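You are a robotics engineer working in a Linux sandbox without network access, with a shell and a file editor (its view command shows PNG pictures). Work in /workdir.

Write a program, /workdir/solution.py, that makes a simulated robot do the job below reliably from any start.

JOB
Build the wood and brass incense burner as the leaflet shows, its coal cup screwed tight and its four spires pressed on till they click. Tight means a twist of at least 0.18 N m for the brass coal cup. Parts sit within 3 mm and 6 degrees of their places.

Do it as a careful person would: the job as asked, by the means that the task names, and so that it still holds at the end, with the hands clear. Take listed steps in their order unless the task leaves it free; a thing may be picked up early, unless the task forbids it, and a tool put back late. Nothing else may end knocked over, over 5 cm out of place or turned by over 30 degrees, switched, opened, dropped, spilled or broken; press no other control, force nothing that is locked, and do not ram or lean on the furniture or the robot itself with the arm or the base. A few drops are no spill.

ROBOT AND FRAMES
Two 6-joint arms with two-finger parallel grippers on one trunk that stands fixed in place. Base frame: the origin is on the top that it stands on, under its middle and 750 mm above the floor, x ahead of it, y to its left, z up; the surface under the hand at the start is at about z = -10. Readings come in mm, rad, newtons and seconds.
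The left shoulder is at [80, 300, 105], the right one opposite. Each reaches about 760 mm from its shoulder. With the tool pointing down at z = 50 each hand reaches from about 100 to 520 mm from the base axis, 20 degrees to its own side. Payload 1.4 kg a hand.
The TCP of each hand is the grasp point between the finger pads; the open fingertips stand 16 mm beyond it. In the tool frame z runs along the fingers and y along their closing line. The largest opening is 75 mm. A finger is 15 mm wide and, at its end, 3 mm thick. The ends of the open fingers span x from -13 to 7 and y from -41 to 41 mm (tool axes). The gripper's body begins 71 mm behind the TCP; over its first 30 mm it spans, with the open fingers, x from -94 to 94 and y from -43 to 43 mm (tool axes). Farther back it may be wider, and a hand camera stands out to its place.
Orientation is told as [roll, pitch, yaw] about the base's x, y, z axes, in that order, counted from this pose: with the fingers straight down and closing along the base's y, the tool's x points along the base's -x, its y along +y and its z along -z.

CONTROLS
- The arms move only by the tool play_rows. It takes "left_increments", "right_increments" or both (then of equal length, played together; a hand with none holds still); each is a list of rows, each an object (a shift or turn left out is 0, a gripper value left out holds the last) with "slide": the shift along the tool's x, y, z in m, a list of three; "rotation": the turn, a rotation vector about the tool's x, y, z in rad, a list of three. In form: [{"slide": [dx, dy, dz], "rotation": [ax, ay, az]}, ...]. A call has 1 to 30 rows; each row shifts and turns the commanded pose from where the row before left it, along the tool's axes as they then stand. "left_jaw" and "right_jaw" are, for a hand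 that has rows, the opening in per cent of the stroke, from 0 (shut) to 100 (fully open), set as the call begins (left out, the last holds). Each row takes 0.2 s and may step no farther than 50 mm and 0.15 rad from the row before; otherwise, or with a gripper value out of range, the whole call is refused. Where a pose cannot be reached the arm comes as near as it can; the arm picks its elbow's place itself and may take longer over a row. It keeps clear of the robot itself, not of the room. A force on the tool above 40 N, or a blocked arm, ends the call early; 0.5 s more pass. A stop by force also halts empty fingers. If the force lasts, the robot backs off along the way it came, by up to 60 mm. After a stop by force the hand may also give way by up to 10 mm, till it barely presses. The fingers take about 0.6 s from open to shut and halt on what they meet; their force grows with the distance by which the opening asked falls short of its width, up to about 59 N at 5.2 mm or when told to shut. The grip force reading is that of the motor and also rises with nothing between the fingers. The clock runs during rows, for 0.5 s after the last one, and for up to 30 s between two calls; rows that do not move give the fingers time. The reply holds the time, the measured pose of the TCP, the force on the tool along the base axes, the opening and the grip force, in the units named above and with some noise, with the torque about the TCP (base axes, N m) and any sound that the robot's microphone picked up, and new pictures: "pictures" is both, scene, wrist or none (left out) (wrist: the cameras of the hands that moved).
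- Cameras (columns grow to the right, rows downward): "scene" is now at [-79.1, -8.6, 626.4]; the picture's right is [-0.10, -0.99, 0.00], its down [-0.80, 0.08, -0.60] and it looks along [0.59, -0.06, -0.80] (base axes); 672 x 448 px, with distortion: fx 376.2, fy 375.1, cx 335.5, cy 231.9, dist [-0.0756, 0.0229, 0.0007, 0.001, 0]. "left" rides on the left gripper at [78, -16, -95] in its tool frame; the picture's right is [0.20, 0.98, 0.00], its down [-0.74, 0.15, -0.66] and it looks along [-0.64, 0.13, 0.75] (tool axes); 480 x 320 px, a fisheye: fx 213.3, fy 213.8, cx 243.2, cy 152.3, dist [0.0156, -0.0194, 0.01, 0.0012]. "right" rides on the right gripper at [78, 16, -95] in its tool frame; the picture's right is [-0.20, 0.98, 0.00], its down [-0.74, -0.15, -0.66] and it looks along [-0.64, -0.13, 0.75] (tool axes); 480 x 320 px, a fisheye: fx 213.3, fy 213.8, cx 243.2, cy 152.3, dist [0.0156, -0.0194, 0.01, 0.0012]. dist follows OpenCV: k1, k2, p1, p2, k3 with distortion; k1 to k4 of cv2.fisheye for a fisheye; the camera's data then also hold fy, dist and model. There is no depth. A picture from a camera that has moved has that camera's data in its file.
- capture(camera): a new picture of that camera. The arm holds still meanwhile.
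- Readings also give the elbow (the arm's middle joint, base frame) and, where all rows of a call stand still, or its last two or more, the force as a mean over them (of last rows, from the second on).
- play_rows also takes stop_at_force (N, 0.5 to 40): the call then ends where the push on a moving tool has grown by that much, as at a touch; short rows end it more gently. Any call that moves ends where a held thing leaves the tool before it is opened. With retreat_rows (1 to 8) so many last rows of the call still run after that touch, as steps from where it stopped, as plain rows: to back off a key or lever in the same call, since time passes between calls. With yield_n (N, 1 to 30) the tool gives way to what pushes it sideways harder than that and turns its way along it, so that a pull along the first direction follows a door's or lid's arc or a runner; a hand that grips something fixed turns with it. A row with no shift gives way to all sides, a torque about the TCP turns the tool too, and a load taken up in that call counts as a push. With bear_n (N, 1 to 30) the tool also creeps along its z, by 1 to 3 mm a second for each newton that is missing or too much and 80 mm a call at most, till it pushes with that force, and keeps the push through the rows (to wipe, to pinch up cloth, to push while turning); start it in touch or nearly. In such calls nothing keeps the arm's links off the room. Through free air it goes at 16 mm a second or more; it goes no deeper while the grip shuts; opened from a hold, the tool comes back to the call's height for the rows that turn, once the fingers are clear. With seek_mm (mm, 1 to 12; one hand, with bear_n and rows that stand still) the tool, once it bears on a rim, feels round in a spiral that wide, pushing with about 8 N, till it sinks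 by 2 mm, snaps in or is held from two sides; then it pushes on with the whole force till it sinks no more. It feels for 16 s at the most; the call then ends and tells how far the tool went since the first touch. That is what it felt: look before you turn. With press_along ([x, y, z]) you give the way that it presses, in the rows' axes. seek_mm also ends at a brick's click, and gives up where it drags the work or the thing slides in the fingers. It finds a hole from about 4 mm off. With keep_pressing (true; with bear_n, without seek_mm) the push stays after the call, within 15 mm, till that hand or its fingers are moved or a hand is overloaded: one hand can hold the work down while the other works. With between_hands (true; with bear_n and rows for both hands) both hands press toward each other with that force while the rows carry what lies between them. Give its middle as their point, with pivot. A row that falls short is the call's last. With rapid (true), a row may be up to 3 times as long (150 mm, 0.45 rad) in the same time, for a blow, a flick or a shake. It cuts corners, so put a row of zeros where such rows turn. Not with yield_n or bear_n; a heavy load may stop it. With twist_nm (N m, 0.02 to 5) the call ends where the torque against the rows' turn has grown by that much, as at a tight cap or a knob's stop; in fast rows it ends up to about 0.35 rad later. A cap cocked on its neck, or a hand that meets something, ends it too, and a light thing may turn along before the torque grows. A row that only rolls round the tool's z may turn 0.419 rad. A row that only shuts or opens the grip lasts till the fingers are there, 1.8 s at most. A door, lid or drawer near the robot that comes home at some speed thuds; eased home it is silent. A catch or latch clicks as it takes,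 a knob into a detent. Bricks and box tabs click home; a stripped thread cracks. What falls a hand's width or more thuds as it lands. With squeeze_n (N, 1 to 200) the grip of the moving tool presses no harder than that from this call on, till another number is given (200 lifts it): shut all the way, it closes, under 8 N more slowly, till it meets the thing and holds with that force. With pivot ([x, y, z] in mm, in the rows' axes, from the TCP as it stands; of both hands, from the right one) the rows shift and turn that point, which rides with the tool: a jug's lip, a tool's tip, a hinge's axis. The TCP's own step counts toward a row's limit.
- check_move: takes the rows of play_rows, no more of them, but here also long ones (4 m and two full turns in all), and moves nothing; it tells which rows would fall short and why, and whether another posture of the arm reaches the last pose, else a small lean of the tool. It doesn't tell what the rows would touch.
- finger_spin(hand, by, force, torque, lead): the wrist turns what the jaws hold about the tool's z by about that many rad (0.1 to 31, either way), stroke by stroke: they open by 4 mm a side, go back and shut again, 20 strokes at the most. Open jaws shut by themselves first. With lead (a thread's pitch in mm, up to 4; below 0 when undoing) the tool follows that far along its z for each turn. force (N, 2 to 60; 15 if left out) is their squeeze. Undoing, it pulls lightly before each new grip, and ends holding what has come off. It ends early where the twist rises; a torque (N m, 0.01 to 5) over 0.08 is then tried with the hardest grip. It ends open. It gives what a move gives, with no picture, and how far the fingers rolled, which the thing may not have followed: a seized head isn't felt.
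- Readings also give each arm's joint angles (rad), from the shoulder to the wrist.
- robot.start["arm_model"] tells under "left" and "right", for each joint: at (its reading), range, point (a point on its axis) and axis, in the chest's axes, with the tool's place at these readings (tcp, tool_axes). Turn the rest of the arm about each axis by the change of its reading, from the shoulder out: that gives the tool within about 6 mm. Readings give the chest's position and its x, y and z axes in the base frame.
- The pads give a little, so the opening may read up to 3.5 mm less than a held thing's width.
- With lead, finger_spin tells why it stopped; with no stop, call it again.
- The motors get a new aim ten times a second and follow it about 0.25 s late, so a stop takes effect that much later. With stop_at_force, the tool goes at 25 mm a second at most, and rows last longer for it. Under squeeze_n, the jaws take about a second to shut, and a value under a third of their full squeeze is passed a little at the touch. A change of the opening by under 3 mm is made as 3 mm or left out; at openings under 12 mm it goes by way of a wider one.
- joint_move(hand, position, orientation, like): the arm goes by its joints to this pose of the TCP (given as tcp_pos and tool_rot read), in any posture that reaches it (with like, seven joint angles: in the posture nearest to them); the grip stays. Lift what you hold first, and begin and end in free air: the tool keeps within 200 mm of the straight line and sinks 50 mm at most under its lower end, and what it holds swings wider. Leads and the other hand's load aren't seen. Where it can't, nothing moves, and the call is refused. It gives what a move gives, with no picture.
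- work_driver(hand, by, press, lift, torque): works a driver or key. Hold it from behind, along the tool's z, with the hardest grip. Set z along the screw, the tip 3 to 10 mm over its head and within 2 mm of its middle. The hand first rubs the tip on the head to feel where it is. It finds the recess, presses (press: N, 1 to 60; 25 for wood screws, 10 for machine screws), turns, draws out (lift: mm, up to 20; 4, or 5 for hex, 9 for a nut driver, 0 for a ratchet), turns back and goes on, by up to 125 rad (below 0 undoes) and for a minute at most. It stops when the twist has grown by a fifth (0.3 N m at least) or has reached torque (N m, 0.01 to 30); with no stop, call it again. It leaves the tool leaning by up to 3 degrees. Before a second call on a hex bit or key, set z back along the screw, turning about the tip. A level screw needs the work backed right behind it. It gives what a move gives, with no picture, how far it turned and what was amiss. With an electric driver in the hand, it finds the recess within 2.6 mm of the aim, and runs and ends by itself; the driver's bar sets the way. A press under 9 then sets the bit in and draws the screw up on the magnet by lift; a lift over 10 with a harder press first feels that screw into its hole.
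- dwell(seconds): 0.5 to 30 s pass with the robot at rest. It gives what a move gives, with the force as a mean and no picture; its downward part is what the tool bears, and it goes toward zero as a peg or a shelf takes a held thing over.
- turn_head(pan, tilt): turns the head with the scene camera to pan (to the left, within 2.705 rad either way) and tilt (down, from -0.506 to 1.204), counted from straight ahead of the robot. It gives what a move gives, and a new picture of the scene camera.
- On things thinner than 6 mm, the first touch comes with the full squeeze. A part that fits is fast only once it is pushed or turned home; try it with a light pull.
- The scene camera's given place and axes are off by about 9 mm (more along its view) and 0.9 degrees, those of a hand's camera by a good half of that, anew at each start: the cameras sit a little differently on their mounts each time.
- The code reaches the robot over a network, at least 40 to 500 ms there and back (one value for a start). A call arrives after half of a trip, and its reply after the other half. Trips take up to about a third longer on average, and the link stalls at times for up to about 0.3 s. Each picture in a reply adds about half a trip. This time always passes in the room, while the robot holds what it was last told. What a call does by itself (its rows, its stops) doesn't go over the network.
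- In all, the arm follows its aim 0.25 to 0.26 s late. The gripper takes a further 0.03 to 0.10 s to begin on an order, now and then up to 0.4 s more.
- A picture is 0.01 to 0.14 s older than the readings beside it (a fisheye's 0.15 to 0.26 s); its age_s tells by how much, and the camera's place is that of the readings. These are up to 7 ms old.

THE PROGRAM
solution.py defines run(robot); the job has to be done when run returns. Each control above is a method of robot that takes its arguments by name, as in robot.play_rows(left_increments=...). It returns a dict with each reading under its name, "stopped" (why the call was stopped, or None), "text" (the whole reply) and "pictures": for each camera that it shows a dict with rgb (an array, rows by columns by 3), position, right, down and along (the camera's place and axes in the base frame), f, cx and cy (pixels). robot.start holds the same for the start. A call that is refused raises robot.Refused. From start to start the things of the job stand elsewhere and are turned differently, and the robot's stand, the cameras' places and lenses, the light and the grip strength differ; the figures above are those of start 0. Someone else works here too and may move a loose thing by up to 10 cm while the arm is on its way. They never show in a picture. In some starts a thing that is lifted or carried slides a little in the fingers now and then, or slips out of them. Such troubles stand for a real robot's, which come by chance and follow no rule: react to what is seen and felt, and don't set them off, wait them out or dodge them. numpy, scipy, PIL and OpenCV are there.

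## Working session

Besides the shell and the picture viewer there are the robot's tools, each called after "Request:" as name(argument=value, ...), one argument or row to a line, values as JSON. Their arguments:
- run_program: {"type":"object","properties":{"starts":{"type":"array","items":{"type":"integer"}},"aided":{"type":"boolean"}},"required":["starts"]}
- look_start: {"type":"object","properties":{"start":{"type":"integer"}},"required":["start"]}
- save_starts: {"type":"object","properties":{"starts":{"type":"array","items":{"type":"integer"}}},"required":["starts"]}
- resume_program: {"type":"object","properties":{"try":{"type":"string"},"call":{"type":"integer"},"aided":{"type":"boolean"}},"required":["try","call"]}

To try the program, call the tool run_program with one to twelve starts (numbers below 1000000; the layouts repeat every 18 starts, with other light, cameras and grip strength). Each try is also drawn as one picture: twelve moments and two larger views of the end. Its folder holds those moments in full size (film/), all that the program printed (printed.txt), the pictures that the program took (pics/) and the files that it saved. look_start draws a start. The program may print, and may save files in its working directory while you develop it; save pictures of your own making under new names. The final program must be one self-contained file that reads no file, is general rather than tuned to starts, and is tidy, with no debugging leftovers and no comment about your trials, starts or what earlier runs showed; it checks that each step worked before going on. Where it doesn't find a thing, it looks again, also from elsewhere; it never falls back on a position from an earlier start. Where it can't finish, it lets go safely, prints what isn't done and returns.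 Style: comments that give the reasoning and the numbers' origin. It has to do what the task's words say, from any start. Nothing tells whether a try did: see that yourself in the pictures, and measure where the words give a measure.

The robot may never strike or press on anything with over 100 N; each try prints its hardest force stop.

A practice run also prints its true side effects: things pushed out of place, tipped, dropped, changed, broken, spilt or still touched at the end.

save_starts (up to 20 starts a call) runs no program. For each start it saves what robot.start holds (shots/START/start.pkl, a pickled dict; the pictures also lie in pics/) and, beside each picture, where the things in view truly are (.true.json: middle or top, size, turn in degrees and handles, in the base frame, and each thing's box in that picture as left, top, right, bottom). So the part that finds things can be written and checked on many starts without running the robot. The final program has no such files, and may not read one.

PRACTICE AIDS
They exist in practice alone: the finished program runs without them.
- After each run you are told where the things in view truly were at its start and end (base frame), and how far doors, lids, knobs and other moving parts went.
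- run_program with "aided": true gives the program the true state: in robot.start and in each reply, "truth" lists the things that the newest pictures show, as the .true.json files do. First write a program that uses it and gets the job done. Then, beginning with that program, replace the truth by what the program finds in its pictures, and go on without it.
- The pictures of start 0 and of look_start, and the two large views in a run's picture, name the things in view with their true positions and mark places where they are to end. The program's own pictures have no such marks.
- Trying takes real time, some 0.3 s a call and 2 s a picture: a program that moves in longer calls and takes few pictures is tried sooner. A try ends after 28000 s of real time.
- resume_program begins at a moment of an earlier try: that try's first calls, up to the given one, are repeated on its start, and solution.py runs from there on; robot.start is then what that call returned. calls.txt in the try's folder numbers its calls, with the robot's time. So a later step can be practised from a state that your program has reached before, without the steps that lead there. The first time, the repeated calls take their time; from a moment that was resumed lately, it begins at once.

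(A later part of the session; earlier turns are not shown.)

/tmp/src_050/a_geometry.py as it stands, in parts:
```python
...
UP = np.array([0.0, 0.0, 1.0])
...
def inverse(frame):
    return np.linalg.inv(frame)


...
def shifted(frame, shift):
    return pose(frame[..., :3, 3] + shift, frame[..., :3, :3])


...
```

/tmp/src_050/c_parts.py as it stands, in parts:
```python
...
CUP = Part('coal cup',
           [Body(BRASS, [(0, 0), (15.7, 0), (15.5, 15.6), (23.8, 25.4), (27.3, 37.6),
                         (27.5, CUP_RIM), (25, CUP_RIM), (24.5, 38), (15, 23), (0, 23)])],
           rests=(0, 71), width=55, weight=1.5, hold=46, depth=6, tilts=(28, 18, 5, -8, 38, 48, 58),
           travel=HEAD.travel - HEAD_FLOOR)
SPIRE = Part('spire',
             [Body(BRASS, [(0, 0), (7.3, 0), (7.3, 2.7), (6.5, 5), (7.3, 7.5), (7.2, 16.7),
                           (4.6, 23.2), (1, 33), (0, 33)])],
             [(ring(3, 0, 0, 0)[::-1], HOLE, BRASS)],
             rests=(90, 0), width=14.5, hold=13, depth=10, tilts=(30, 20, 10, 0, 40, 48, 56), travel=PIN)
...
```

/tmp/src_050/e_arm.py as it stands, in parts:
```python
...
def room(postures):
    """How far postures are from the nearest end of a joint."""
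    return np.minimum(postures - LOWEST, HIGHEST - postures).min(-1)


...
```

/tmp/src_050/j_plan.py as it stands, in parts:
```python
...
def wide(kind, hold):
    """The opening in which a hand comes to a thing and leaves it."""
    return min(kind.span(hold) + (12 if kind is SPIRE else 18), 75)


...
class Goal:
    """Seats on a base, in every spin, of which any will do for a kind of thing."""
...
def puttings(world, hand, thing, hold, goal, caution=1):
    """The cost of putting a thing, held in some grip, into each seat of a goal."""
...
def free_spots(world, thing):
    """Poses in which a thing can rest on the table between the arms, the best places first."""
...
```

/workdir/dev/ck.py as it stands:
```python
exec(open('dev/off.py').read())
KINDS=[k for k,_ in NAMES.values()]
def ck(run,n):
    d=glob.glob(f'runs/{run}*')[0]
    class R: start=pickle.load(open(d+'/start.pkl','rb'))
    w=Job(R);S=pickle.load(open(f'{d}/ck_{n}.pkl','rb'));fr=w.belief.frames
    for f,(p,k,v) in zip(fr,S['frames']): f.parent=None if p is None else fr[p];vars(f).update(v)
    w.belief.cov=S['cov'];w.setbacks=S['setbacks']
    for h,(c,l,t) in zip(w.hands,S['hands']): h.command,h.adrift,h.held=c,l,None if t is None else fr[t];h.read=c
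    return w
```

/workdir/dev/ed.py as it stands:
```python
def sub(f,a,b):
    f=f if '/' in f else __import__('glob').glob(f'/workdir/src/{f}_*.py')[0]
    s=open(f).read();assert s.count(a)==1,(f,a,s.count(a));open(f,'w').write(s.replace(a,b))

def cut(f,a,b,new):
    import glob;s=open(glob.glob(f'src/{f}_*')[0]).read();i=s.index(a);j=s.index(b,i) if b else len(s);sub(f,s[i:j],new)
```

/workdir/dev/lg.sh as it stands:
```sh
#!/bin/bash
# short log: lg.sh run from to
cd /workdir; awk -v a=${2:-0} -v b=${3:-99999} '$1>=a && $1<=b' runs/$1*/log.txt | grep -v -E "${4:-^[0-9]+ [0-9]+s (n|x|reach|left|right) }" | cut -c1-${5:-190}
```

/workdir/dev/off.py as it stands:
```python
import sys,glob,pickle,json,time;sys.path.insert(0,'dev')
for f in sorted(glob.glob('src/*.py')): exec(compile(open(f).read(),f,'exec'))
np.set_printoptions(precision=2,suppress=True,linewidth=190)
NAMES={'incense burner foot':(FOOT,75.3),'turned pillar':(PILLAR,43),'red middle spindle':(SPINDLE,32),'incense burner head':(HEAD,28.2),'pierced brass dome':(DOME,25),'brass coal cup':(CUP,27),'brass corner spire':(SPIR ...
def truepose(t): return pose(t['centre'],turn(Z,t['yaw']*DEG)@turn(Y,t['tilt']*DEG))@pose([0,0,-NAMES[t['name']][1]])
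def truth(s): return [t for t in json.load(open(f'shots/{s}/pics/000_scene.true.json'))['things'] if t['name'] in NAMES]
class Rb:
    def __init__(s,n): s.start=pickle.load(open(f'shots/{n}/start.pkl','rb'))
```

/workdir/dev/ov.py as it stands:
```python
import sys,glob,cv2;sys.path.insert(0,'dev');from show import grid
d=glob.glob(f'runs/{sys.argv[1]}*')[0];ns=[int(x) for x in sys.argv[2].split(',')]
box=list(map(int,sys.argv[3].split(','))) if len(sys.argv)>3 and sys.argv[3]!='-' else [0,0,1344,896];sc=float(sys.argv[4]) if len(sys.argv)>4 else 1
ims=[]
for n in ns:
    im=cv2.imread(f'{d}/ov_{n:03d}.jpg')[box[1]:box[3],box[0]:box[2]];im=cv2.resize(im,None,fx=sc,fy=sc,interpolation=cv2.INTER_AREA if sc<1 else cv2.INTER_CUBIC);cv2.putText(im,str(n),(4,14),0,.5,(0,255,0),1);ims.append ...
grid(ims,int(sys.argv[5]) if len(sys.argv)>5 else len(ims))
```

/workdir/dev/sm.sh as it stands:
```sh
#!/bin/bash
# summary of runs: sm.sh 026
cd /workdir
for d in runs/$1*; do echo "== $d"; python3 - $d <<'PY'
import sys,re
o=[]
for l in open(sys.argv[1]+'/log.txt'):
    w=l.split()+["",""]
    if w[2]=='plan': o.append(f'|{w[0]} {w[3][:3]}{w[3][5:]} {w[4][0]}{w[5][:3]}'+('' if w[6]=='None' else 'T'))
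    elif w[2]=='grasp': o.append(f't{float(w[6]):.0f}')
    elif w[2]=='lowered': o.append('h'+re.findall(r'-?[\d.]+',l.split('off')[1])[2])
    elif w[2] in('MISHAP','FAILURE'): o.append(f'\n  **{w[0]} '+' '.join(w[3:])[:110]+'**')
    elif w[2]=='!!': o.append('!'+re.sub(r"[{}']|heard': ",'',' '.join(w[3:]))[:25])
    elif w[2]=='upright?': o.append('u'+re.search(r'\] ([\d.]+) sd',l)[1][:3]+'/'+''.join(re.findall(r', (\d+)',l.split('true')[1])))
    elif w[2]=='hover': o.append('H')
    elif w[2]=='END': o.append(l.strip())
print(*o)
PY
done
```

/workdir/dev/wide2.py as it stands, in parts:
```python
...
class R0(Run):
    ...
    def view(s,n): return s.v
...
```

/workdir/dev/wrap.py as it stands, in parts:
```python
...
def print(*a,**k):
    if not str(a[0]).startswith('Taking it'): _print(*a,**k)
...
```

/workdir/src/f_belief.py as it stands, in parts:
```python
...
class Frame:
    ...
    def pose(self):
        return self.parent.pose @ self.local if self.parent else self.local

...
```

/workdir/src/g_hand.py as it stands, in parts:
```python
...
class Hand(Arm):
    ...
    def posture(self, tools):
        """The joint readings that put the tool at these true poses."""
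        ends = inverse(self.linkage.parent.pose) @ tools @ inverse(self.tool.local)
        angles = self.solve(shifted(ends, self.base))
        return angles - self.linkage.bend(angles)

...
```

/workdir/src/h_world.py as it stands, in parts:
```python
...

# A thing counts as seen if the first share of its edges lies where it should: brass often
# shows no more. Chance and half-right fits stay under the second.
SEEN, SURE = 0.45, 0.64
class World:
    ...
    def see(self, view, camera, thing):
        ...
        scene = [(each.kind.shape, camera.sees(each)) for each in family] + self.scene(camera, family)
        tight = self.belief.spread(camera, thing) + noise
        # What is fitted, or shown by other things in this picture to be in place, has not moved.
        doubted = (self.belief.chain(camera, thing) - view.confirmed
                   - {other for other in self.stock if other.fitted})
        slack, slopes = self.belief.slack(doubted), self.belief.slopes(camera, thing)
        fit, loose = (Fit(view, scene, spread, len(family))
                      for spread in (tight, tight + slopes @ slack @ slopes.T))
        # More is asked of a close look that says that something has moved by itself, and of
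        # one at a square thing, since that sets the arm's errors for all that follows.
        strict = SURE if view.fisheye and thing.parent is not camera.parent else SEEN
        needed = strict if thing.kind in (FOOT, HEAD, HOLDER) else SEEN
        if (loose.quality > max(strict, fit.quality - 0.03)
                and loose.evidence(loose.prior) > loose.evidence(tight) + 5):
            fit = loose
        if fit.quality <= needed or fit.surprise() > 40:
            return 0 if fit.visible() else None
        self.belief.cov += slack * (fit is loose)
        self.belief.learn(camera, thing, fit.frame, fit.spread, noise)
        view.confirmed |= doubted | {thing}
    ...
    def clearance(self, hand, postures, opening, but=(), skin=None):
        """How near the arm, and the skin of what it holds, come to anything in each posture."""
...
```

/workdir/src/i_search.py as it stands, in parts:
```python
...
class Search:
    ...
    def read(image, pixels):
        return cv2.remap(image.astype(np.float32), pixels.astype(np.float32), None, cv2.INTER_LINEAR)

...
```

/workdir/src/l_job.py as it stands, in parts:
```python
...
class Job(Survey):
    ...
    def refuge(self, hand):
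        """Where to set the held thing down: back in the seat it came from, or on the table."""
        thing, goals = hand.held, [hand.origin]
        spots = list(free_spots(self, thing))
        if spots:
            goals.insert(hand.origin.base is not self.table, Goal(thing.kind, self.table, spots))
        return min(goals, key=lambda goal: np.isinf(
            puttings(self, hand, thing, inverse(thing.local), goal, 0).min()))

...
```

Request:
run_program(
  starts=[92,96,97,87,89],
  aided=true,
)

```text
start 92: the program ran to its end; ended at 1374 s after 786 calls; force stops 0; side effects: none; picture: runs/057_start92/film.png
truly, at the start (base frame, mm): incense burner foot middle [428.0, -143.0, 71.0], turned 141.0 degrees; turned pillar middle [362.0, 153.0, 48.0], turned -120.0 degrees; turned pillar middle [336.0, 108.0, 48.0], turned -120.0 degrees; turned pillar middle [317.0, 179.0, 48.0], turned -120.0 degrees; turned pillar middle [291.0, 134.0, 48.0], turned -120.0 degrees; red middle spindle middle [429.0, 222.0, 28.0], turned 26.0 degrees; incense burner head middle [223.0, -119.0, 24.0], turned -140.0 degrees; pierced brass dome middle [355.0, -340.0, 21.0], turned 133.0 degrees; brass coal cup middle [496.0, -365.0, 23.0], turned 179.0 degrees; brass corner spire middle [116.0, 221.0, 4.0], turned -45.0 degrees; brass corner spire middle [182.0, 229.0, 4.0], turned -96.0 degrees; brass corner spire middle [309.0, 40.0, 4.0], turned 145.0 degrees; brass corner spire middle [207.0, 99.0, 4.0], turned 38.0 degrees; pillar holder middle [327.0, 144.0, 6.0], turned -120.0 degrees; leaflet middle [599.0, 186.0, 129.0], turned -90.0 degrees; tin of brass polish middle [705.0, -492.0, 10.0], turned -77.0 degrees
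truly, at the end (base frame, mm): incense burner foot middle [429.0, -144.0, 71.0], turned 141.0 degrees; turned pillar middle [425.0, -102.0, 82.0], turned -99.0 degrees; turned pillar middle [471.0, -140.0, 82.0], turned 170.0 degrees; turned pillar middle [387.0, -148.0, 82.0], turned -175.0 degrees; turned pillar middle [433.0, -186.0, 82.0], turned -100.0 degrees; red middle spindle middle [429.0, -145.0, 82.0], turned -14.0 degrees; incense burner head middle [429.0, -144.0, 142.0], turned 140.0 degrees; pierced brass dome middle [428.0, -144.0, 208.0], turned 153.0 degrees; brass coal cup middle [429.0, -144.0, 163.0], turned 117.0 degrees; brass corner spire middle [503.0, -137.0, 178.0], turned 108.0 degrees; brass corner spire middle [422.0, -70.0, 178.0], turned 141.0 degrees; brass corner spire middle [435.0, -218.0, 178.0], turned -151.0 degrees; brass corner spire middle [355.0, -150.0, 178.0], turned 114.0 degrees
BUILT

start 96: the program ran to its end; ended at 1335 s after 917 calls; force stops 0; side effects: none; picture: runs/057_start96/film.png
truly, at the start (base frame, mm): incense burner foot middle [202.0, -214.0, 74.0], turned 9.0 degrees; turned pillar middle [285.0, -26.0, 51.0], turned -126.0 degrees; turned pillar middle [255.0, -68.0, 51.0], turned -126.0 degrees; turned pillar middle [243.0, 5.0, 51.0], turned -126.0 degrees; turned pillar middle [213.0, -37.0, 51.0], turned -126.0 degrees; red middle spindle middle [244.0, 178.0, 31.0], turned 57.0 degrees; incense burner head middle [219.0, -447.0, 27.0], turned 48.0 degrees; pierced brass dome middle [388.0, -369.0, 24.0], turned 91.0 degrees; brass coal cup middle [378.0, -598.0, 26.0], turned -150.0 degrees; brass corner spire middle [395.0, 8.0, 6.0], turned -96.0 degrees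; brass corner spire middle [351.0, -289.0, 6.0], turned 31.0 degrees; brass corner spire middle [365.0, -193.0, 6.0], turned 103.0 degrees; brass corner spire middle [52.0, 80.0, 6.0], turned -15.0 degrees; pillar holder middle [249.0, -31.0, 9.0], turned -126.0 degrees; leaflet middle [654.0, -87.0, 131.0], turned -100.0 degrees; black cake of wool middle [665.0, 624.0, 29.0], turned -93.0 degrees
truly, at the end (base frame, mm): incense burner foot middle [198.0, -217.0, 74.0], turned 8.0 degrees; turned pillar middle [231.0, -243.0, 85.0], turned 172.0 degrees; turned pillar middle [164.0, -191.0, 85.0], turned -113.0 degrees; turned pillar middle [171.0, -250.0, 85.0], turned -114.0 degrees; turned pillar middle [224.0, -184.0, 85.0], turned -143.0 degrees; red middle spindle middle [198.0, -217.0, 85.0], turned 63.0 degrees; incense burner head middle [198.0, -217.0, 144.0], turned -174.0 degrees; pierced brass dome middle [197.0, -217.0, 210.0], turned 140.0 degrees; brass coal cup middle [198.0, -217.0, 165.0], turned -107.0 degrees; brass corner spire middle [140.0, -170.0, 181.0], turned 63.0 degrees; brass corner spire middle [256.0, -263.0, 181.0], turned 76.0 degrees; brass corner spire middle [151.0, -275.0, 181.0], turned 141.0 degrees; brass corner spire middle [244.0, -159.0, 181.0], turned -174.0 degrees
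BUILT

start 97: the program ran to its end; ended at 1270 s after 777 calls; force stops 0; side effects: mab spire1 is still touched; picture: runs/057_start97/film.png
truly, at the start (base frame, mm): incense burner foot middle [309.0, -425.0, 75.0], turned -23.0 degrees; turned pillar middle [241.0, 85.0, 52.0], turned -63.0 degrees; turned pillar middle [264.0, 38.0, 52.0], turned -63.0 degrees; turned pillar middle [195.0, 61.0, 52.0], turned -63.0 degrees; turned pillar middle [218.0, 15.0, 52.0], turned -63.0 degrees; red middle spindle middle [154.0, -85.0, 32.0], turned -151.0 degrees; incense burner head middle [304.0, -158.0, 28.0], turned 137.0 degrees; pierced brass dome middle [48.0, -482.0, 25.0], turned -51.0 degrees; brass coal cup middle [135.0, -183.0, 27.0], turned 142.0 degrees; brass corner spire middle [400.0, 98.0, 7.0], turned 31.0 degrees; brass corner spire middle [60.0, -108.0, 7.0], turned -82.0 degrees; brass corner spire middle [345.0, 90.0, 7.0], turned 77.0 degrees; brass corner spire middle [71.0, 46.0, 7.0], turned -79.0 degrees; leaflet middle [569.0, -118.0, 132.0], turned -92.0 degrees; pillar holder middle [229.0, 50.0, 10.0], turned -63.0 degrees; tin of brass polish middle [563.0, -580.0, 14.0], turned -78.0 degrees
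truly, at the end (base frame, mm): incense burner foot middle [308.0, -426.0, 75.0], turned -23.0 degrees; turned pillar middle [348.0, -410.0, 86.0], turned -113.0 degrees; turned pillar middle [269.0, -441.0, 86.0], turned -143.0 degrees; turned pillar middle [293.0, -386.0, 86.0], turned 171.0 degrees; red middle spindle middle [308.0, -426.0, 86.0], turned 136.0 degrees; incense burner head middle [308.0, -426.0, 146.0], turned 66.0 degrees; pierced brass dome middle [48.0, -482.0, 25.0], turned -51.0 degrees; brass coal cup middle [308.0, -426.0, 167.0], turned 78.0 degrees; brass corner spire middle [335.0, -495.0, 182.0], turned 81.0 degrees; brass corner spire middle [348.0, -300.0, 445.0], turned 179.0 degrees; brass corner spire middle [282.0, -356.0, 182.0], turned 110.0 degrees; brass corner spire middle [239.0, -452.0, 182.0], turned 137.0 degrees
FAILURE too many moves have failed

start 87: the program ran to its end; ended at 1420 s after 809 calls; force stops 0; side effects: none; picture: runs/057_start87/film.png
truly, at the start (base frame, mm): incense burner foot middle [340.0, -177.0, 74.0], turned -87.0 degrees; turned pillar middle [128.0, 131.0, 51.0], turned -64.0 degrees; turned pillar middle [151.0, 84.0, 51.0], turned -64.0 degrees; turned pillar middle [82.0, 108.0, 51.0], turned -64.0 degrees; turned pillar middle [104.0, 61.0, 51.0], turned -64.0 degrees; red middle spindle middle [155.0, -13.0, 30.0], turned -138.0 degrees; incense burner head middle [271.0, 38.0, 27.0], turned 173.0 degrees; pierced brass dome middle [275.0, -338.0, 24.0], turned 1.0 degrees; brass coal cup middle [194.0, -160.0, 26.0], turned 91.0 degrees; brass corner spire middle [161.0, 219.0, 6.0], turned 136.0 degrees; brass corner spire middle [214.0, 306.0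, 6.0], turned 131.0 degrees; brass corner spire middle [339.0, 188.0, 6.0], turned -35.0 degrees; brass corner spire middle [403.0, 208.0, 6.0], turned 30.0 degrees; leaflet middle [582.0, 152.0, 131.0], turned -94.0 degrees; tin of brass polish middle [616.0, -429.0, 13.0], turned -77.0 degrees; pillar holder middle [116.0, 96.0, 9.0], turned -64.0 degrees
truly, at the end (base frame, mm): incense burner foot middle [337.0, -177.0, 74.0], turned -85.0 degrees; turned pillar middle [310.0, -209.0, 84.0], turned -86.0 degrees; turned pillar middle [365.0, -145.0, 84.0], turned -115.0 degrees; turned pillar middle [305.0, -149.0, 84.0], turned -55.0 degrees; turned pillar middle [369.0, -205.0, 84.0], turned -161.0 degrees; red middle spindle middle [337.0, -177.0, 84.0], turned 177.0 degrees; incense burner head middle [337.0, -177.0, 144.0], turned -176.0 degrees; pierced brass dome middle [336.0, -176.0, 210.0], turned 49.0 degrees; brass coal cup middle [337.0, -177.0, 165.0], turned 76.0 degrees; brass corner spire middle [289.0, -233.0, 181.0], turned 127.0 degrees; brass corner spire middle [386.0, -121.0, 181.0], turned 66.0 degrees; brass corner spire middle [394.0, -226.0, 181.0], turned 82.0 degrees; brass corner spire middle [281.0, -129.0, 181.0], turned 122.0 degrees
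BUILT

start 89: the program ran to its end; ended at 1104 s after 729 calls; force stops 0; side effects: none; picture: runs/057_start89/film.png
truly, at the start (base frame, mm): incense burner foot middle [297.0, -208.0, 71.0], turned -71.0 degrees; turned pillar middle [238.0, 104.0, 47.0], turned -83.0 degrees; turned pillar middle [245.0, 52.0, 47.0], turned -83.0 degrees; turned pillar middle [186.0, 97.0, 47.0], turned -83.0 degrees; turned pillar middle [193.0, 46.0, 47.0], turned -83.0 degrees; red middle spindle middle [454.0, -124.0, 27.0], turned -35.0 degrees; incense burner head middle [382.0, -391.0, 23.0], turned -68.0 degrees; pierced brass dome middle [107.0, -117.0, 20.0], turned 35.0 degrees; brass coal cup middle [155.0, -542.0, 22.0], turned -77.0 degrees; brass corner spire middle [461.0, 73.0, 3.0], turned 91.0 degrees; brass corner spire middle [246.0, -54.0, 3.0], turned -131.0 degrees; brass corner spire middle [151.0, -41.0, 3.0], turned 79.0 degrees; brass corner spire middle [337.0, -73.0, 3.0], turned -13.0 degrees; pillar holder middle [215.0, 75.0, 5.0], turned -83.0 degrees; leaflet middle [600.0, -7.0, 128.0], turned -88.0 degrees; tin of brass polish middle [593.0, -599.0, 9.0], turned -80.0 degrees
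truly, at the end (base frame, mm): incense burner foot middle [298.0, -207.0, 71.0], turned -73.0 degrees; turned pillar middle [336.0, -227.0, 81.0], turned -178.0 degrees; turned pillar middle [318.0, -170.0, 81.0], turned -74.0 degrees; turned pillar middle [279.0, -245.0, 81.0], turned -103.0 degrees; turned pillar middle [261.0, -188.0, 81.0], turned -163.0 degrees; incense burner head middle [299.0, -207.0, 141.0], turned 17.0 degrees; pierced brass dome middle [298.0, -207.0, 207.0], turned -68.0 degrees; brass coal cup middle [298.0, -207.0, 162.0], turned -61.0 degrees; brass corner spire middle [333.0, -142.0, 178.0], turned 62.0 degrees; brass corner spire middle [364.0, -242.0, 178.0], turned 91.0 degrees; brass corner spire middle [264.0, -273.0, 178.0], turned 151.0 degrees; brass corner spire middle [233.0, -173.0, 178.0], turned -163.0 degrees
BUILT
```

```bash
cd /workdir && dev/sm.sh 057 | sed 's/!\(left\|right\) hand out of reach, a\?/!/g' | cut -c1-900
```

```text
== runs/057_start87
H H |19 spi r0.1 t30 h0.3 |57 pil2 r0.7 t14 h0.1 u0.2/0 |92 pil3 r0.0 t24 h0.2 u0.1/1 |125 pil0 r0.1 t24 h1.2 u0.1/0 |156 pil1 l0.3 t32 h11.1 h1.3 u0.2/0 |204 hea l0.1 t32 h-0.1 |251 cup r1.3 t28 h3.8 |414 spi2 l1.2 t90 h1.5 |458 spi2 r2.5 t30 h0.8 !snap   |500 spi3 l1.2 t90 h1.1 t31 
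  **577 the spire does not click  ** t30 !snap   |602 spi0 l5.1 t77 h0.9 t30 !snap   |665 spi1 r5.8T 
  **672 the spire needs another grip  ** |674 spi1 l2.0 
  **680 the spire needs another grip  ** |681 spi1 r6.5T t116 h-1. |718 spi1 l2.1 t91 h0.6 t30 !snap   |776 dom r0.2 t35 h-0.5 809 1420s END cpu 108.83
== runs/057_start89
H H |18 spi r0.0 t30 h0. |55 pil0 r0.2 t24 h0.3 u0.0/0 |88 pil1 r0.2 t24 h0.2 u0.3/0 |120 pil3 r0.1 t24 h0.3 u0.3/0 |155 pil2 r0.2 t24 h0.5 u0.2/0 |188 hea r0.4 t32 h0.1 |224 cup r1.3 t28 h10.6 h4.6 |400 spi1 r2.0 t77 h0.8 |432 spi1 r2.8 t30 h1. !snap   |468 spi3 r2.4 t77 h0.6 t30 !snap   |518 spi0 l2.8 t103 h5.3 h1.9 |590 spi0 r2.4 t30 h0.9 !snap   |625 spi2 l2.9 t64 h0.2 t30 !snap   |698 dom r0.4 t35 h-0. 729 1104s END cpu 102.39
== runs/057_start92
H H |19 spi l0.6 t50 h99.4 h97. h-0.6 |105 pil3 r0.1 t24 h0.5 u0.1/0 |137 pil2 r0.6 t24 h0.7 u1.1/1 u0.1/0 |169 pil0 r0.5 t32 h-0.1 u0.1/0 |198 pil1 r0.2 t32 h0.4 u0.7/0 u0.2/1 |240 hea r0.2 t32 h0.6 |284 cup r1.2 t38 h4.1 |455 spi1 l1.3 t90 h0.6 t30 !snap   |518 spi3 l1.4 t90 h1. t30 !snap   |586 spi2 r1.5 t90 h1. t31 !snap   |648 spi0 r8.7 
  **650 the spire needs another grip  ** |652 spi0 r8.2 t51 ! 
  **665 the right arm stopped: row 5 (row 5: the arm would meet the robot's body; short by 5.0 mm and 0.0 rad)  ** ! 
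  **666 the right arm stopped: row 1 (row 1: the arm would meet the robot's body; short by 3.0 mm and 0.0 rad)  ** ! h0.9 |686 spi0 l1.9 t90 h0.6 t40 !snap   |751 dom r0.0 t35 h-0.6 786 1374s END cpu 101.28
== runs/057_start96
H H 
  **18 no hand can look there  ** H 
  **18 no hand can look there  ** H |24 spi l0.7 t40 h1.5 |74 pil0 r0.4 t24 h0.1 u0.3/0 |104 pil1 r2.1 t14 h11.1 h0.6 u0.7/1 u0.0/1 |151 pil2 r0.3 t24 h0.5 u0.4/0 |185 pil3 l0.3 t32 h0.6 u0.6/1 u0.0/0 |230 hea r4.3 
  **235 the head is not where it was  ** H |247 hea r1.5 t39 h0.1 |290 cup r2.1 t38 h4. |483 spi3 l1.4 t90 !stopped: stopped in row 4 
  **497 the left arm stopped: stopped in row 4 (left hand): the held thing left the tool; the commanded pose is now th** |500 spi3 l2.9 t90 h1.2 t40 !snap   |569 spi0 r2.8 t51 h-1.2 !snap   |615 spi1 r5.7T t116 h-0.6 |642 spi1 l1.7 t78 h7.1 h7.7 h1.4 |728 spi1 l3.6 t56 h0.1 !snap   |778 spi2 r5.4T t103 h0.4 |815 spi2 l1.9 t77 h1.7 t30 !snap   |879 dom r0.6 t45 h-1. 917 1335s END cpu 111.56
== runs/057_start97
H 
  **15 no hand can look there  ** H H |25 spi r0.1 t30 h0.1 |63 pil0 r0.2 t24 h1. u0.2/0 |92 pil3 r0.1 t24 h0. u0.2/0 |126 pil1 r0.2 t24 h0.5 u0.5/0 u0.4/0 |166 pil2 r0.1 t24 h0.4 u0.5/0 u0.0/1 |206 hea r0.3 t32 h0.2 |239 cup l4.9T t38 h0.2 |272 cup r1.2 t28 h4.6 |444 spi3 l1.1 t90 h7.9 h8.5 h1.1 |553 spi3 r2.7 t30 h0.9 !snap   |593 spi2 l1.9 t90 h-0.3 t30 !snap   |660 spi0 r7.7T t90 h1. |686 spi0 r1.7 t89 h0.3 t30 !snap   |741 spi1 r7.3T t89 
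  **752 the spire cannot reach its place as it is held  ** 
  **754 the spire cannot reach its place as it is held  ** 
  **756 the spire cannot reach its place as it is held  ** 
  **758 the spire cannot reach its place as it is held  ** 
  **760 the spire cannot reach its place as it is held  ** 
  **762 the spire cannot reach its place as it is held  ** 
  **764 the spire cannot reach its place as it is held  ** 
  **766 the spire cannot reach its place as it is held  ** 
  **768 the spire cannot reach its place as it is held  ** 
  **770 the spire cannot reach its place as it is held  ** 
  **772 the spire cannot reach its place as it is held  ** 
  **774 too many moves have failed  ** 
  **774 the spire cannot reach its place as it is held  ** 777 1270s END cpu 95.08
```

```bash
cd /workdir && dev/lg.sh 057_start97 741 756 zzz 170; cat > /tmp/t.py <<'E'
exec(open('dev/ck.py').read())
w=ck('057_start97',752);h=w.hands[1];t=h.held;hold=inverse(t.local);print(t.local,t.pose)
print(h.origin.base is w.table,h.origin.seats[0])
for g in [h.origin,Goal(SPIRE,w.table,list(free_spots(w,t)))]:
    c=puttings(w,h,t,hold,g,0);tools=g.base.pose@g.seats@hold;P=h.posture(tools);ok=room(P)>.01
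    print(len(c),c.min(),ok.sum(),w.clearance(h,P[ok],wide(SPIRE,hold),[t]).max(),w.daring)
E
OMP_NUM_THREADS=1 python3 /tmp/t.py
```

```text
741 1202s   pic150 r: foot+90(0.6,-0.0) head+80(0.1,0.1) pilla1+0(0.0,0.0) cup+50(0.1,-0.2) spire0+89(0.5,0.2) spire2+90(0.2,0.1) spire3+67(0.0,-0.0)
741 1202s ADVANCE spire
741 1202s plan spire1 right 7.39 [316.7 -46.7 7.3] 0.81
745 1217s   pic151 r: spire1+98(1.4,0.5)
747 1219s   pic152 r: spire1+99(0.3,-0.2)
749 1221s   pic153 r: spire1+87(0.6,0.2)
749 1221s reach 0 [-0.8 -0.6 -0.1] push [ 0.1 0.3 -1.9]
750 1224s grasp right spire1 tilt 89.45 push [ 0. 0.1 -1.7] tz -25 20 F [ 0.5 0.6 -0.6] w 32.2
752 1226s   pic154 r: spire1+53(2.0,-8.4)
752 1226s place right spire1 table
752 1226s MISHAP the spire cannot reach its place as it is held
752 1226s DISENGAGE
754 1229s   pic155 r: spire1+52(0.1,0.1)
754 1229s ADVANCE spire
754 1229s place right spire1 
754 1229s MISHAP the spire cannot reach its place as it is held
754 1229s DISENGAGE
756 1232s   pic156 r: spire1+54(0.1,0.3)
756 1232s ADVANCE spire
756 1232s place right spire1 table
756 1232s MISHAP the spire cannot reach its place as it is held
756 1232s DISENGAGE
[[ -0.     1.     0.01   2.37]
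 [  0.03  -0.01   1.   -13.93]
 [  1.     0.    -0.03   3.31]
 [  0.     0.     0.     1.  ]] [[  0.     0.99   0.17  60.27]
 [ -0.04   0.17  -0.99 -91.87]
 [ -1.    -0.01   0.04  35.02]
 [  0.     0.     0.     1.  ]]Traceback (most recent call last):
  File "/tmp/t.py", line 3, in <module>
    print(h.origin.base is w.table,h.origin.seats[0])
          ^^^^^^^^^^^^^
AttributeError: 'NoneType' object has no attribute 'base'
```

```bash
cd /workdir && cat > /tmp/t.py <<'E'
import cv2,numpy as np
ims=[cv2.imread(f'runs/{r}/ov_{n:03d}.jpg')[200:480,340:620] for r,n in [('057_start97',153),('057_start97',154),('057_start97',158),('050_start1010',95),('050_start1010',96)]]
cv2.imwrite('v/a.png',np.hstack(ims))
E
python3 /tmp/t.py; dev/lg.sh 057_start87 535 602 zzz 150 | grep -v "pic\|reach"; dev/lg.sh 057_start96 230 247 zzz 170
```

```text
535 919s n off [ 0.5 -0.4 7.7] [-0. -0.6 -0.1] push [ 0.1 -0.4 -1. ] tz 9 -20 F [-1.2 0.6 -0.8] w 13.9
536 921s n off [ 0.7 -0.5 7.3] [-0.1 -0.5 -0.1] push [-0.2 0.1 -1.2] tz 5 -20 F [ 0.2 -0.2 0.1] w 13.9
537 922s n off [ 0.7 -0.6 7.2] [-0.1 -0.5 -0.1] push [-0.2 0.5 -1.3] tz -10 -80 F [-1.5 1.7 -1.9] w 13.9
538 924s n off [0.7 0.3 7.4] [-0.1 -0.5 0. ] push [-0.5 0.7 -1.5] tz 8 -10 F [-1. 0.9 -1. ] w 13.9
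539 925s n off [ 0.6 -0.4 7.2] [-0.2 -0.4 -0. ] push [-0.5 1. -1.6] tz -24 10 F [-0.3 0.7 -2. ] w 13.9
540 926s n off [ 0.4 -0.9 7.1] [-0.1 -0.4 -0. ] push [-0.3 1.2 -1.8] tz -86 -50 F [-1.2 2.5 -0.5] w 13.9
541 928s n off [0.4 0.3 6.9] [ 0.1 -0.4 0.1] push [-0.3 1. -2. ] tz -89 0 F [-0.2 1.3 -1.7] w 13.9
542 929s n off [0.7 1.3 7. ] [ 0.2 -0.4 -0.1] push [-0.9 0.6 -2.1] tz 76 30 F [-0. 1.1 -0.2] w 13.9
543 930s n off [ 0.7 -0.5 6.2] [-0.1 -0.4 -0.1] push [-0.8 1. -2.1] tz 69 -40 F [-0.9 0.5 -2.6] w 13.9
544 932s n off [0.7 1.1 6.5] [-0.1 -0.4 0. ] push [-0.9 0.7 -2.2] tz 149 10 F [ 0.4 1.7 -2.1] w 13.9
545 933s n off [0.6 1.1 6.2] [-0.3 -0.5 0.3] push [-0.7 0.7 -2.3] tz 101 -10 F [-1.1 1.4 -2.9] w 13.9
546 934s n off [ 0.9 -0.7 1.5] [0.1 0.2 0.2] push [-1.1 2.4 -1.8] tz -62 0 F [-1.5 3.5 -1.7] w 13.9
547 935s n off [ 1.1 -0.4 1.3] [-0. -0.4 0. ] push [-0.7 1.4 -1.9] tz -71 30 F [-1.5 2.1 -2. ] w 13.9
548 936s n off [1.2 0.1 1.5] [ 0.1 -0.4 -0.1] push [-0.5 0.5 -2.1] tz -2 -20 F [-0.3 0.7 -2.2] w 13.9
549 938s n off [1.2 0.7 1.4] [-0. -0.5 0.2] push [-0.3 0.1 -2.4] tz -2 10 F [-0.4 -0.1 -3.5] w 13.9
550 939s n off [1.2 0.7 1.2] [-0.1 -0.8 0.1] push [-0.2 0.1 -2.8] tz -30 -10 F [-0.6 0.4 -2.4] w 13.9
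551 941s n off [1.3 0.4 1.1] [-0. -0.6 -0.1] push [-0.4 0.2 -3.1] tz 9 -20 F [ 0.2 1.5 -3.3] w 13.9
551 941s lowered None off [1.3 0.4 1.1] [-0. -0.6 -0.1] push [-0.4 0.2 -3.1] tz 9 -20 F [ 0.2 1.5 -3.3] w 13.9
555 947s ADVANCE spire
555 947s sits spire3 True [ 1.2 -1.2 1.9] 0.37
566 971s TRUE foot(337,-176,74 y-85 t0) pill(369,-204,84 y-162 t0)
566 971s grasp right spire3 tilt 30.62 push [-0.1 0.8 -1.3] tz -46 -20 F [-0. 0.3 0.4] w 13.8
567 972s x (4,) off [4.3 0.5 0.7] [ 0.4 -1. -0.4] push [-0.5 0.8 -4.5] tz -9 0 F [-0.5 -1.1 -5.8] w 13.8
568 974s x (7,) off [3.3 0.2 0.4] [ 0.2 -1. -0.3] push [-0.4 0.6 -7.3] tz 10 -10 F [-0.8 0.5 -7.6] w 13.8
569 975s x (10,) off [ 3.8 -0. -0.1] [ 0.1 -1. -0.4] push [ -0.4 0.6 -10.1] tz 5 -30 F [-0.2 1.1 -9.5] w 13.8
570 977s x (13,) off [ 3.9 -0.6 -0.7] [-0.2 -1.1 -0.4] push [ -0.4 0.5 -12.9] tz 16 10 F [ 0.9 0.8 -12.9] w 13.8
571 978s x (16,) off [ 4. -1.5 -3.9] [-1.1 -1.1 -0.3] push [ -0.8 0.1 -14.5] tz -13 -20 F [ 1.1 0.7 -14.8] w 13.8
572 979s x (19,) off [ 5. -2.8 -3.7] [-1. -1.2 -0.5] push [ -0.7 0.3 -18. ] tz 5 -40 F [ -0.7 -0.3 -19.6] w 13.8
573 981s x (22,) off [ 4.4 -3.3 -6.9] [-1.6 -1.4 -0.3] push [ -1.2 -0.3 -19.4] tz -1 40 F [ -0.8 0.2 -19.5] w 13.8
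574 982s x (25,) off [ 5.3 -3.7 -7.4] [-1.7 -1.5 -0.5] push [ -1.3 -0.4 -22.3] tz 11 -30 F [ 0.6 -0.4 -21.8] w 13.8
575 983s x (28,) off [ 5.9 -3.9 -7.9] [-1.7 -1.4 -0.5] push [ -1.4 -0.5 -25.2] tz -12 -30 F [ 0.2 -0. -23.7] w 13.8
576 984s x (31,) off [ 5.2 -4.1 -7.9] [-1.8 -1.5 -0.5] push [ -1.4 -0.7 -28.2] tz 15 -10 F [ -1.2 0.5 -28.8] w 13.8
577 986s x (34,) off [ 6.5 -4.6 -8.2] [-1.9 -1.6 -0.7] push [ -1.5 -0.7 -31.3] tz 26 -20 F [ 0.1 -1.8 -29.3] w 13.8
577 986s MISHAP the spire does not click
582 995s DISENGAGE
583 999s ADVANCE spire
583 999s sits spire3 True [ 0. 0. -0.] 0.0
593 1014s grasp right spire3 tilt 29.82 push [-0.1 0.2 -0.4] tz -14 0 F [ 0.9 -0.4 -0.3] w 13.7
594 1015s x (4,) off [ 1.1 -0.4 1.4] [ 0.1 -0.6 -0.3] push [ 0.1 0.5 -4.8] tz 58 -40 F [-1.2 -0. -5.4] w 13.7
595 1017s x (7,) off [ 0.5 -0.6 0.9] [ 0.1 -0.6 -0. ] push [ 0.1 0.4 -7.5] tz 23 30 F [ 2.4 0.2 -6.1] w 13.7
596 1018s x (10,) off [ 1.2 -0.8 0.4] [ 0.1 -0.6 -0.1] push [ -0. 0.4 -10.4] tz 11 40 F [ 0.1 -0.3 -10.2] w 13.7
597 1020s x (13,) off [ 1. -1.7 -1.4] [-0.3 -0.7 0. ] push [ -0.2 0.2 -12.7] tz 3 60 F [ 1.5 1. -11.7] w 13.7
598 1021s !! {'heard': 'snap'}
598 1021s x (16,) off [ 1.6 -1.8 -4. ] [-1. -0.6 -0.2] push [ -0.6 -0.3 -14.3] tz 18 10 F [ 1.3 0.1 -14.7] w 13.7
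599 1024s x (2,) off [1.1 0.4 0.5] [ 0.2 -0.2 0. ] push [-0.1 0.2 -2.2] tz -29 -30 F [ 0.3 0.2 -0.6] w 13.7
602 1028s ADVANCE spire
602 1028s plan spire0 left 5.17 None 0.13
230 314s   pic63 l: foot+94(0.1,0.0) spind+88(0.0,0.1) pilla0+99(0.1,0.1) pilla1+94(0.1,-0.1) pilla2+96(0.1,0.1) pilla3+78(0.2,-0.3)
230 314s ADVANCE head
230 314s plan head right 4.37 None 0.05
233 328s TRUE head(211,-545,27 y46 t0)
235 329s   pic64 r: head-12
235 329s MISHAP the head is not where it was
235 329s DISENGAGE
238 332s   pic65 r:
239 332s   pic66 s: foot+95(0.1,0.2) spind+84(0.0,-0.0) pilla0+61(0.0,0.0) pilla1+64(0.1,-0.0) pilla2+92(0.1,0.0) pilla3+0(0.4,0.5)
239 332s hover [ 204.2 -213.2 60. ]
244 346s   pic67 l: pilla0+71(1.9,0.4) pilla1+88(0.3,0.7)
245 346s   pic68 l: foot+95(0.9,1.0) holde-43 pilla0+74(0.1,0.1) pilla1+84(0.1,-0.1) pilla2+83(0.1,-0.1) pilla3+97(0.1,-0.0) spind+71(0.1,0.1) spire1+83(0.3,-0.2) head-17
246 346s   pic69 s: foot+94(0.0,0.1) holde+86(0.1,-0.1) pilla0+97(0.0,0.0) pilla1+82(0.1,0.0) pilla2+92(0.0,0.0) pilla3+0(0.1,0.0) cup+86(0.1,0.1) dome+98(0.1,-0.1) spind
246 346s adopt head [ 215.7 -541.3 24. ] 0 True
247 350s   pic70 s:
247 350s ADVANCE head
247 350s plan head right 1.55 None 0.05
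```

View /workdir/v/a.png

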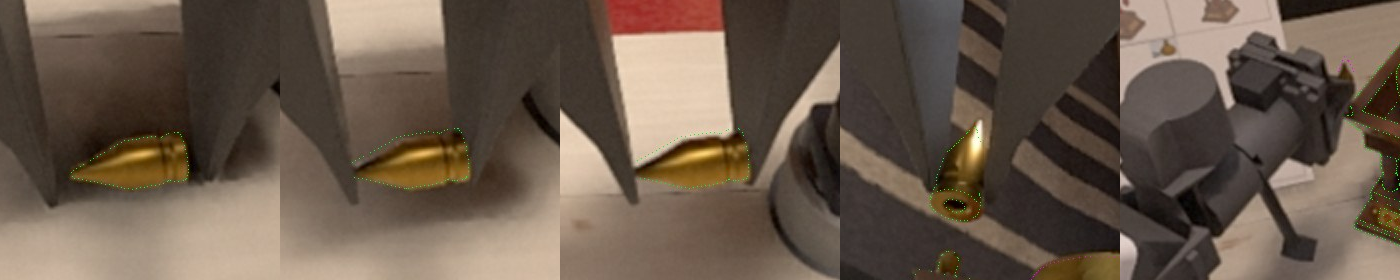

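```bash
cd /workdir && python3 - <<'E'
exec(open('dev/ed.py').read())
sub('h','''        # More is asked of a close look that says that something has moved by itself, and of
        # one at a square thing, since that sets the arm's errors for all that follows.
        strict = SURE if view.fisheye and thing.parent is not camera.parent else SEEN
''','''        # More is asked of a close look that says that something has moved unnoticed, and of
        # one at a square thing, since that sets the arm's errors for all that follows.
        strict = SURE if view.fisheye and thing.kind is not CUP else SEEN
''')
sub('h','''where it should: brass often
# shows no more.''','''where it should: the shiny
# cup often shows no more.''')
cut('l','''        thing, goals = hand.held, [hand.origin]''','''        return min(goals''','''        thing, goals = hand.held, []
        spots = list(free_spots(self, thing))
        if spots:  # if it has slid up between the fingers, these meet the table first
            goals = [Goal(thing.kind, self.table, shifted(np.array(spots), drop * UP))
                     for drop in (0, 5, 12)]
        goals.insert(2 * (hand.origin.base is self.table), hand.origin)
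''')
E
dev/lg.sh 057_start87 512 567 zzz 190 | grep "pic\|reach\|lower"; python3 dev/ov.py 057_start87 $(dev/lg.sh 057_start87 556 567 zzz 190 | grep -o "pic[0-9]*" | tr -d pic | paste -sd,) - 0.55 3
```

```text
514 884s reach 5 [-0.2 -0.6 -1.5] push [-0. 0.1 0.2]
517 889s   pic105 l: spire3+80(0.5,-0.3)
521 901s   pic106 l: head+96(0.8,-0.3) pilla3+42(0.0,-0.0) cup+54(0.0,0.0) spire3-40
522 901s   pic107 s: foot+84(0.1,0.0) head+89(0.1,0.0) pilla0+51(0.0,0.0) cup+0(0.0,-0.0)
525 906s reach 3 [0.8 1.2 0.7] push [0.7 0.1 0.1]
526 906s   pic108 l: head+89(0.6,0.1) pilla3-50 cup-0 spire3-38
530 912s reach 4 [-0.4 -0.2 0.7] push [ 0.1 0.7 -0.1]
530 912s lower off [ 0.1 0.5 11.8] [-0. 0.1 0. ] push [ 0.1 0.7 -0.1] tz -125 30 F [-0.8 -0.2 0.7] w 13.9 sd [0.9 0.9 1.2 0.5 0.9 2. ]
551 941s lowered None off [1.3 0.4 1.1] [-0. -0.6 -0.1] push [-0.4 0.2 -3.1] tz 9 -20 F [ 0.2 1.5 -3.3] w 13.9
555 947s   pic109 l: head+92(0.7,-0.2) cup+63(0.1,-0.0) spire3+65(0.7,0.6)
560 960s   pic110 r: foot+98(0.9,0.0) head+88(0.9,0.2) pilla1+84(0.1,0.1) cup+68(0.1,-0.1) spire3+88(1.2,0.2)
562 963s   pic111 r: foot+96(0.6,0.1) head+88(0.2,0.0) pilla1+78(0.1,0.0) cup+60(0.1,-0.2) spire3+67(0.0,0.0)
564 966s   pic112 r: foot+95(10.3,2.0) head-8 pilla1-12 cup-7 spire3-4
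565 968s reach 1 [-0.1 0.9 -1.2] push [ 0.2 0.3 -1. ]
```

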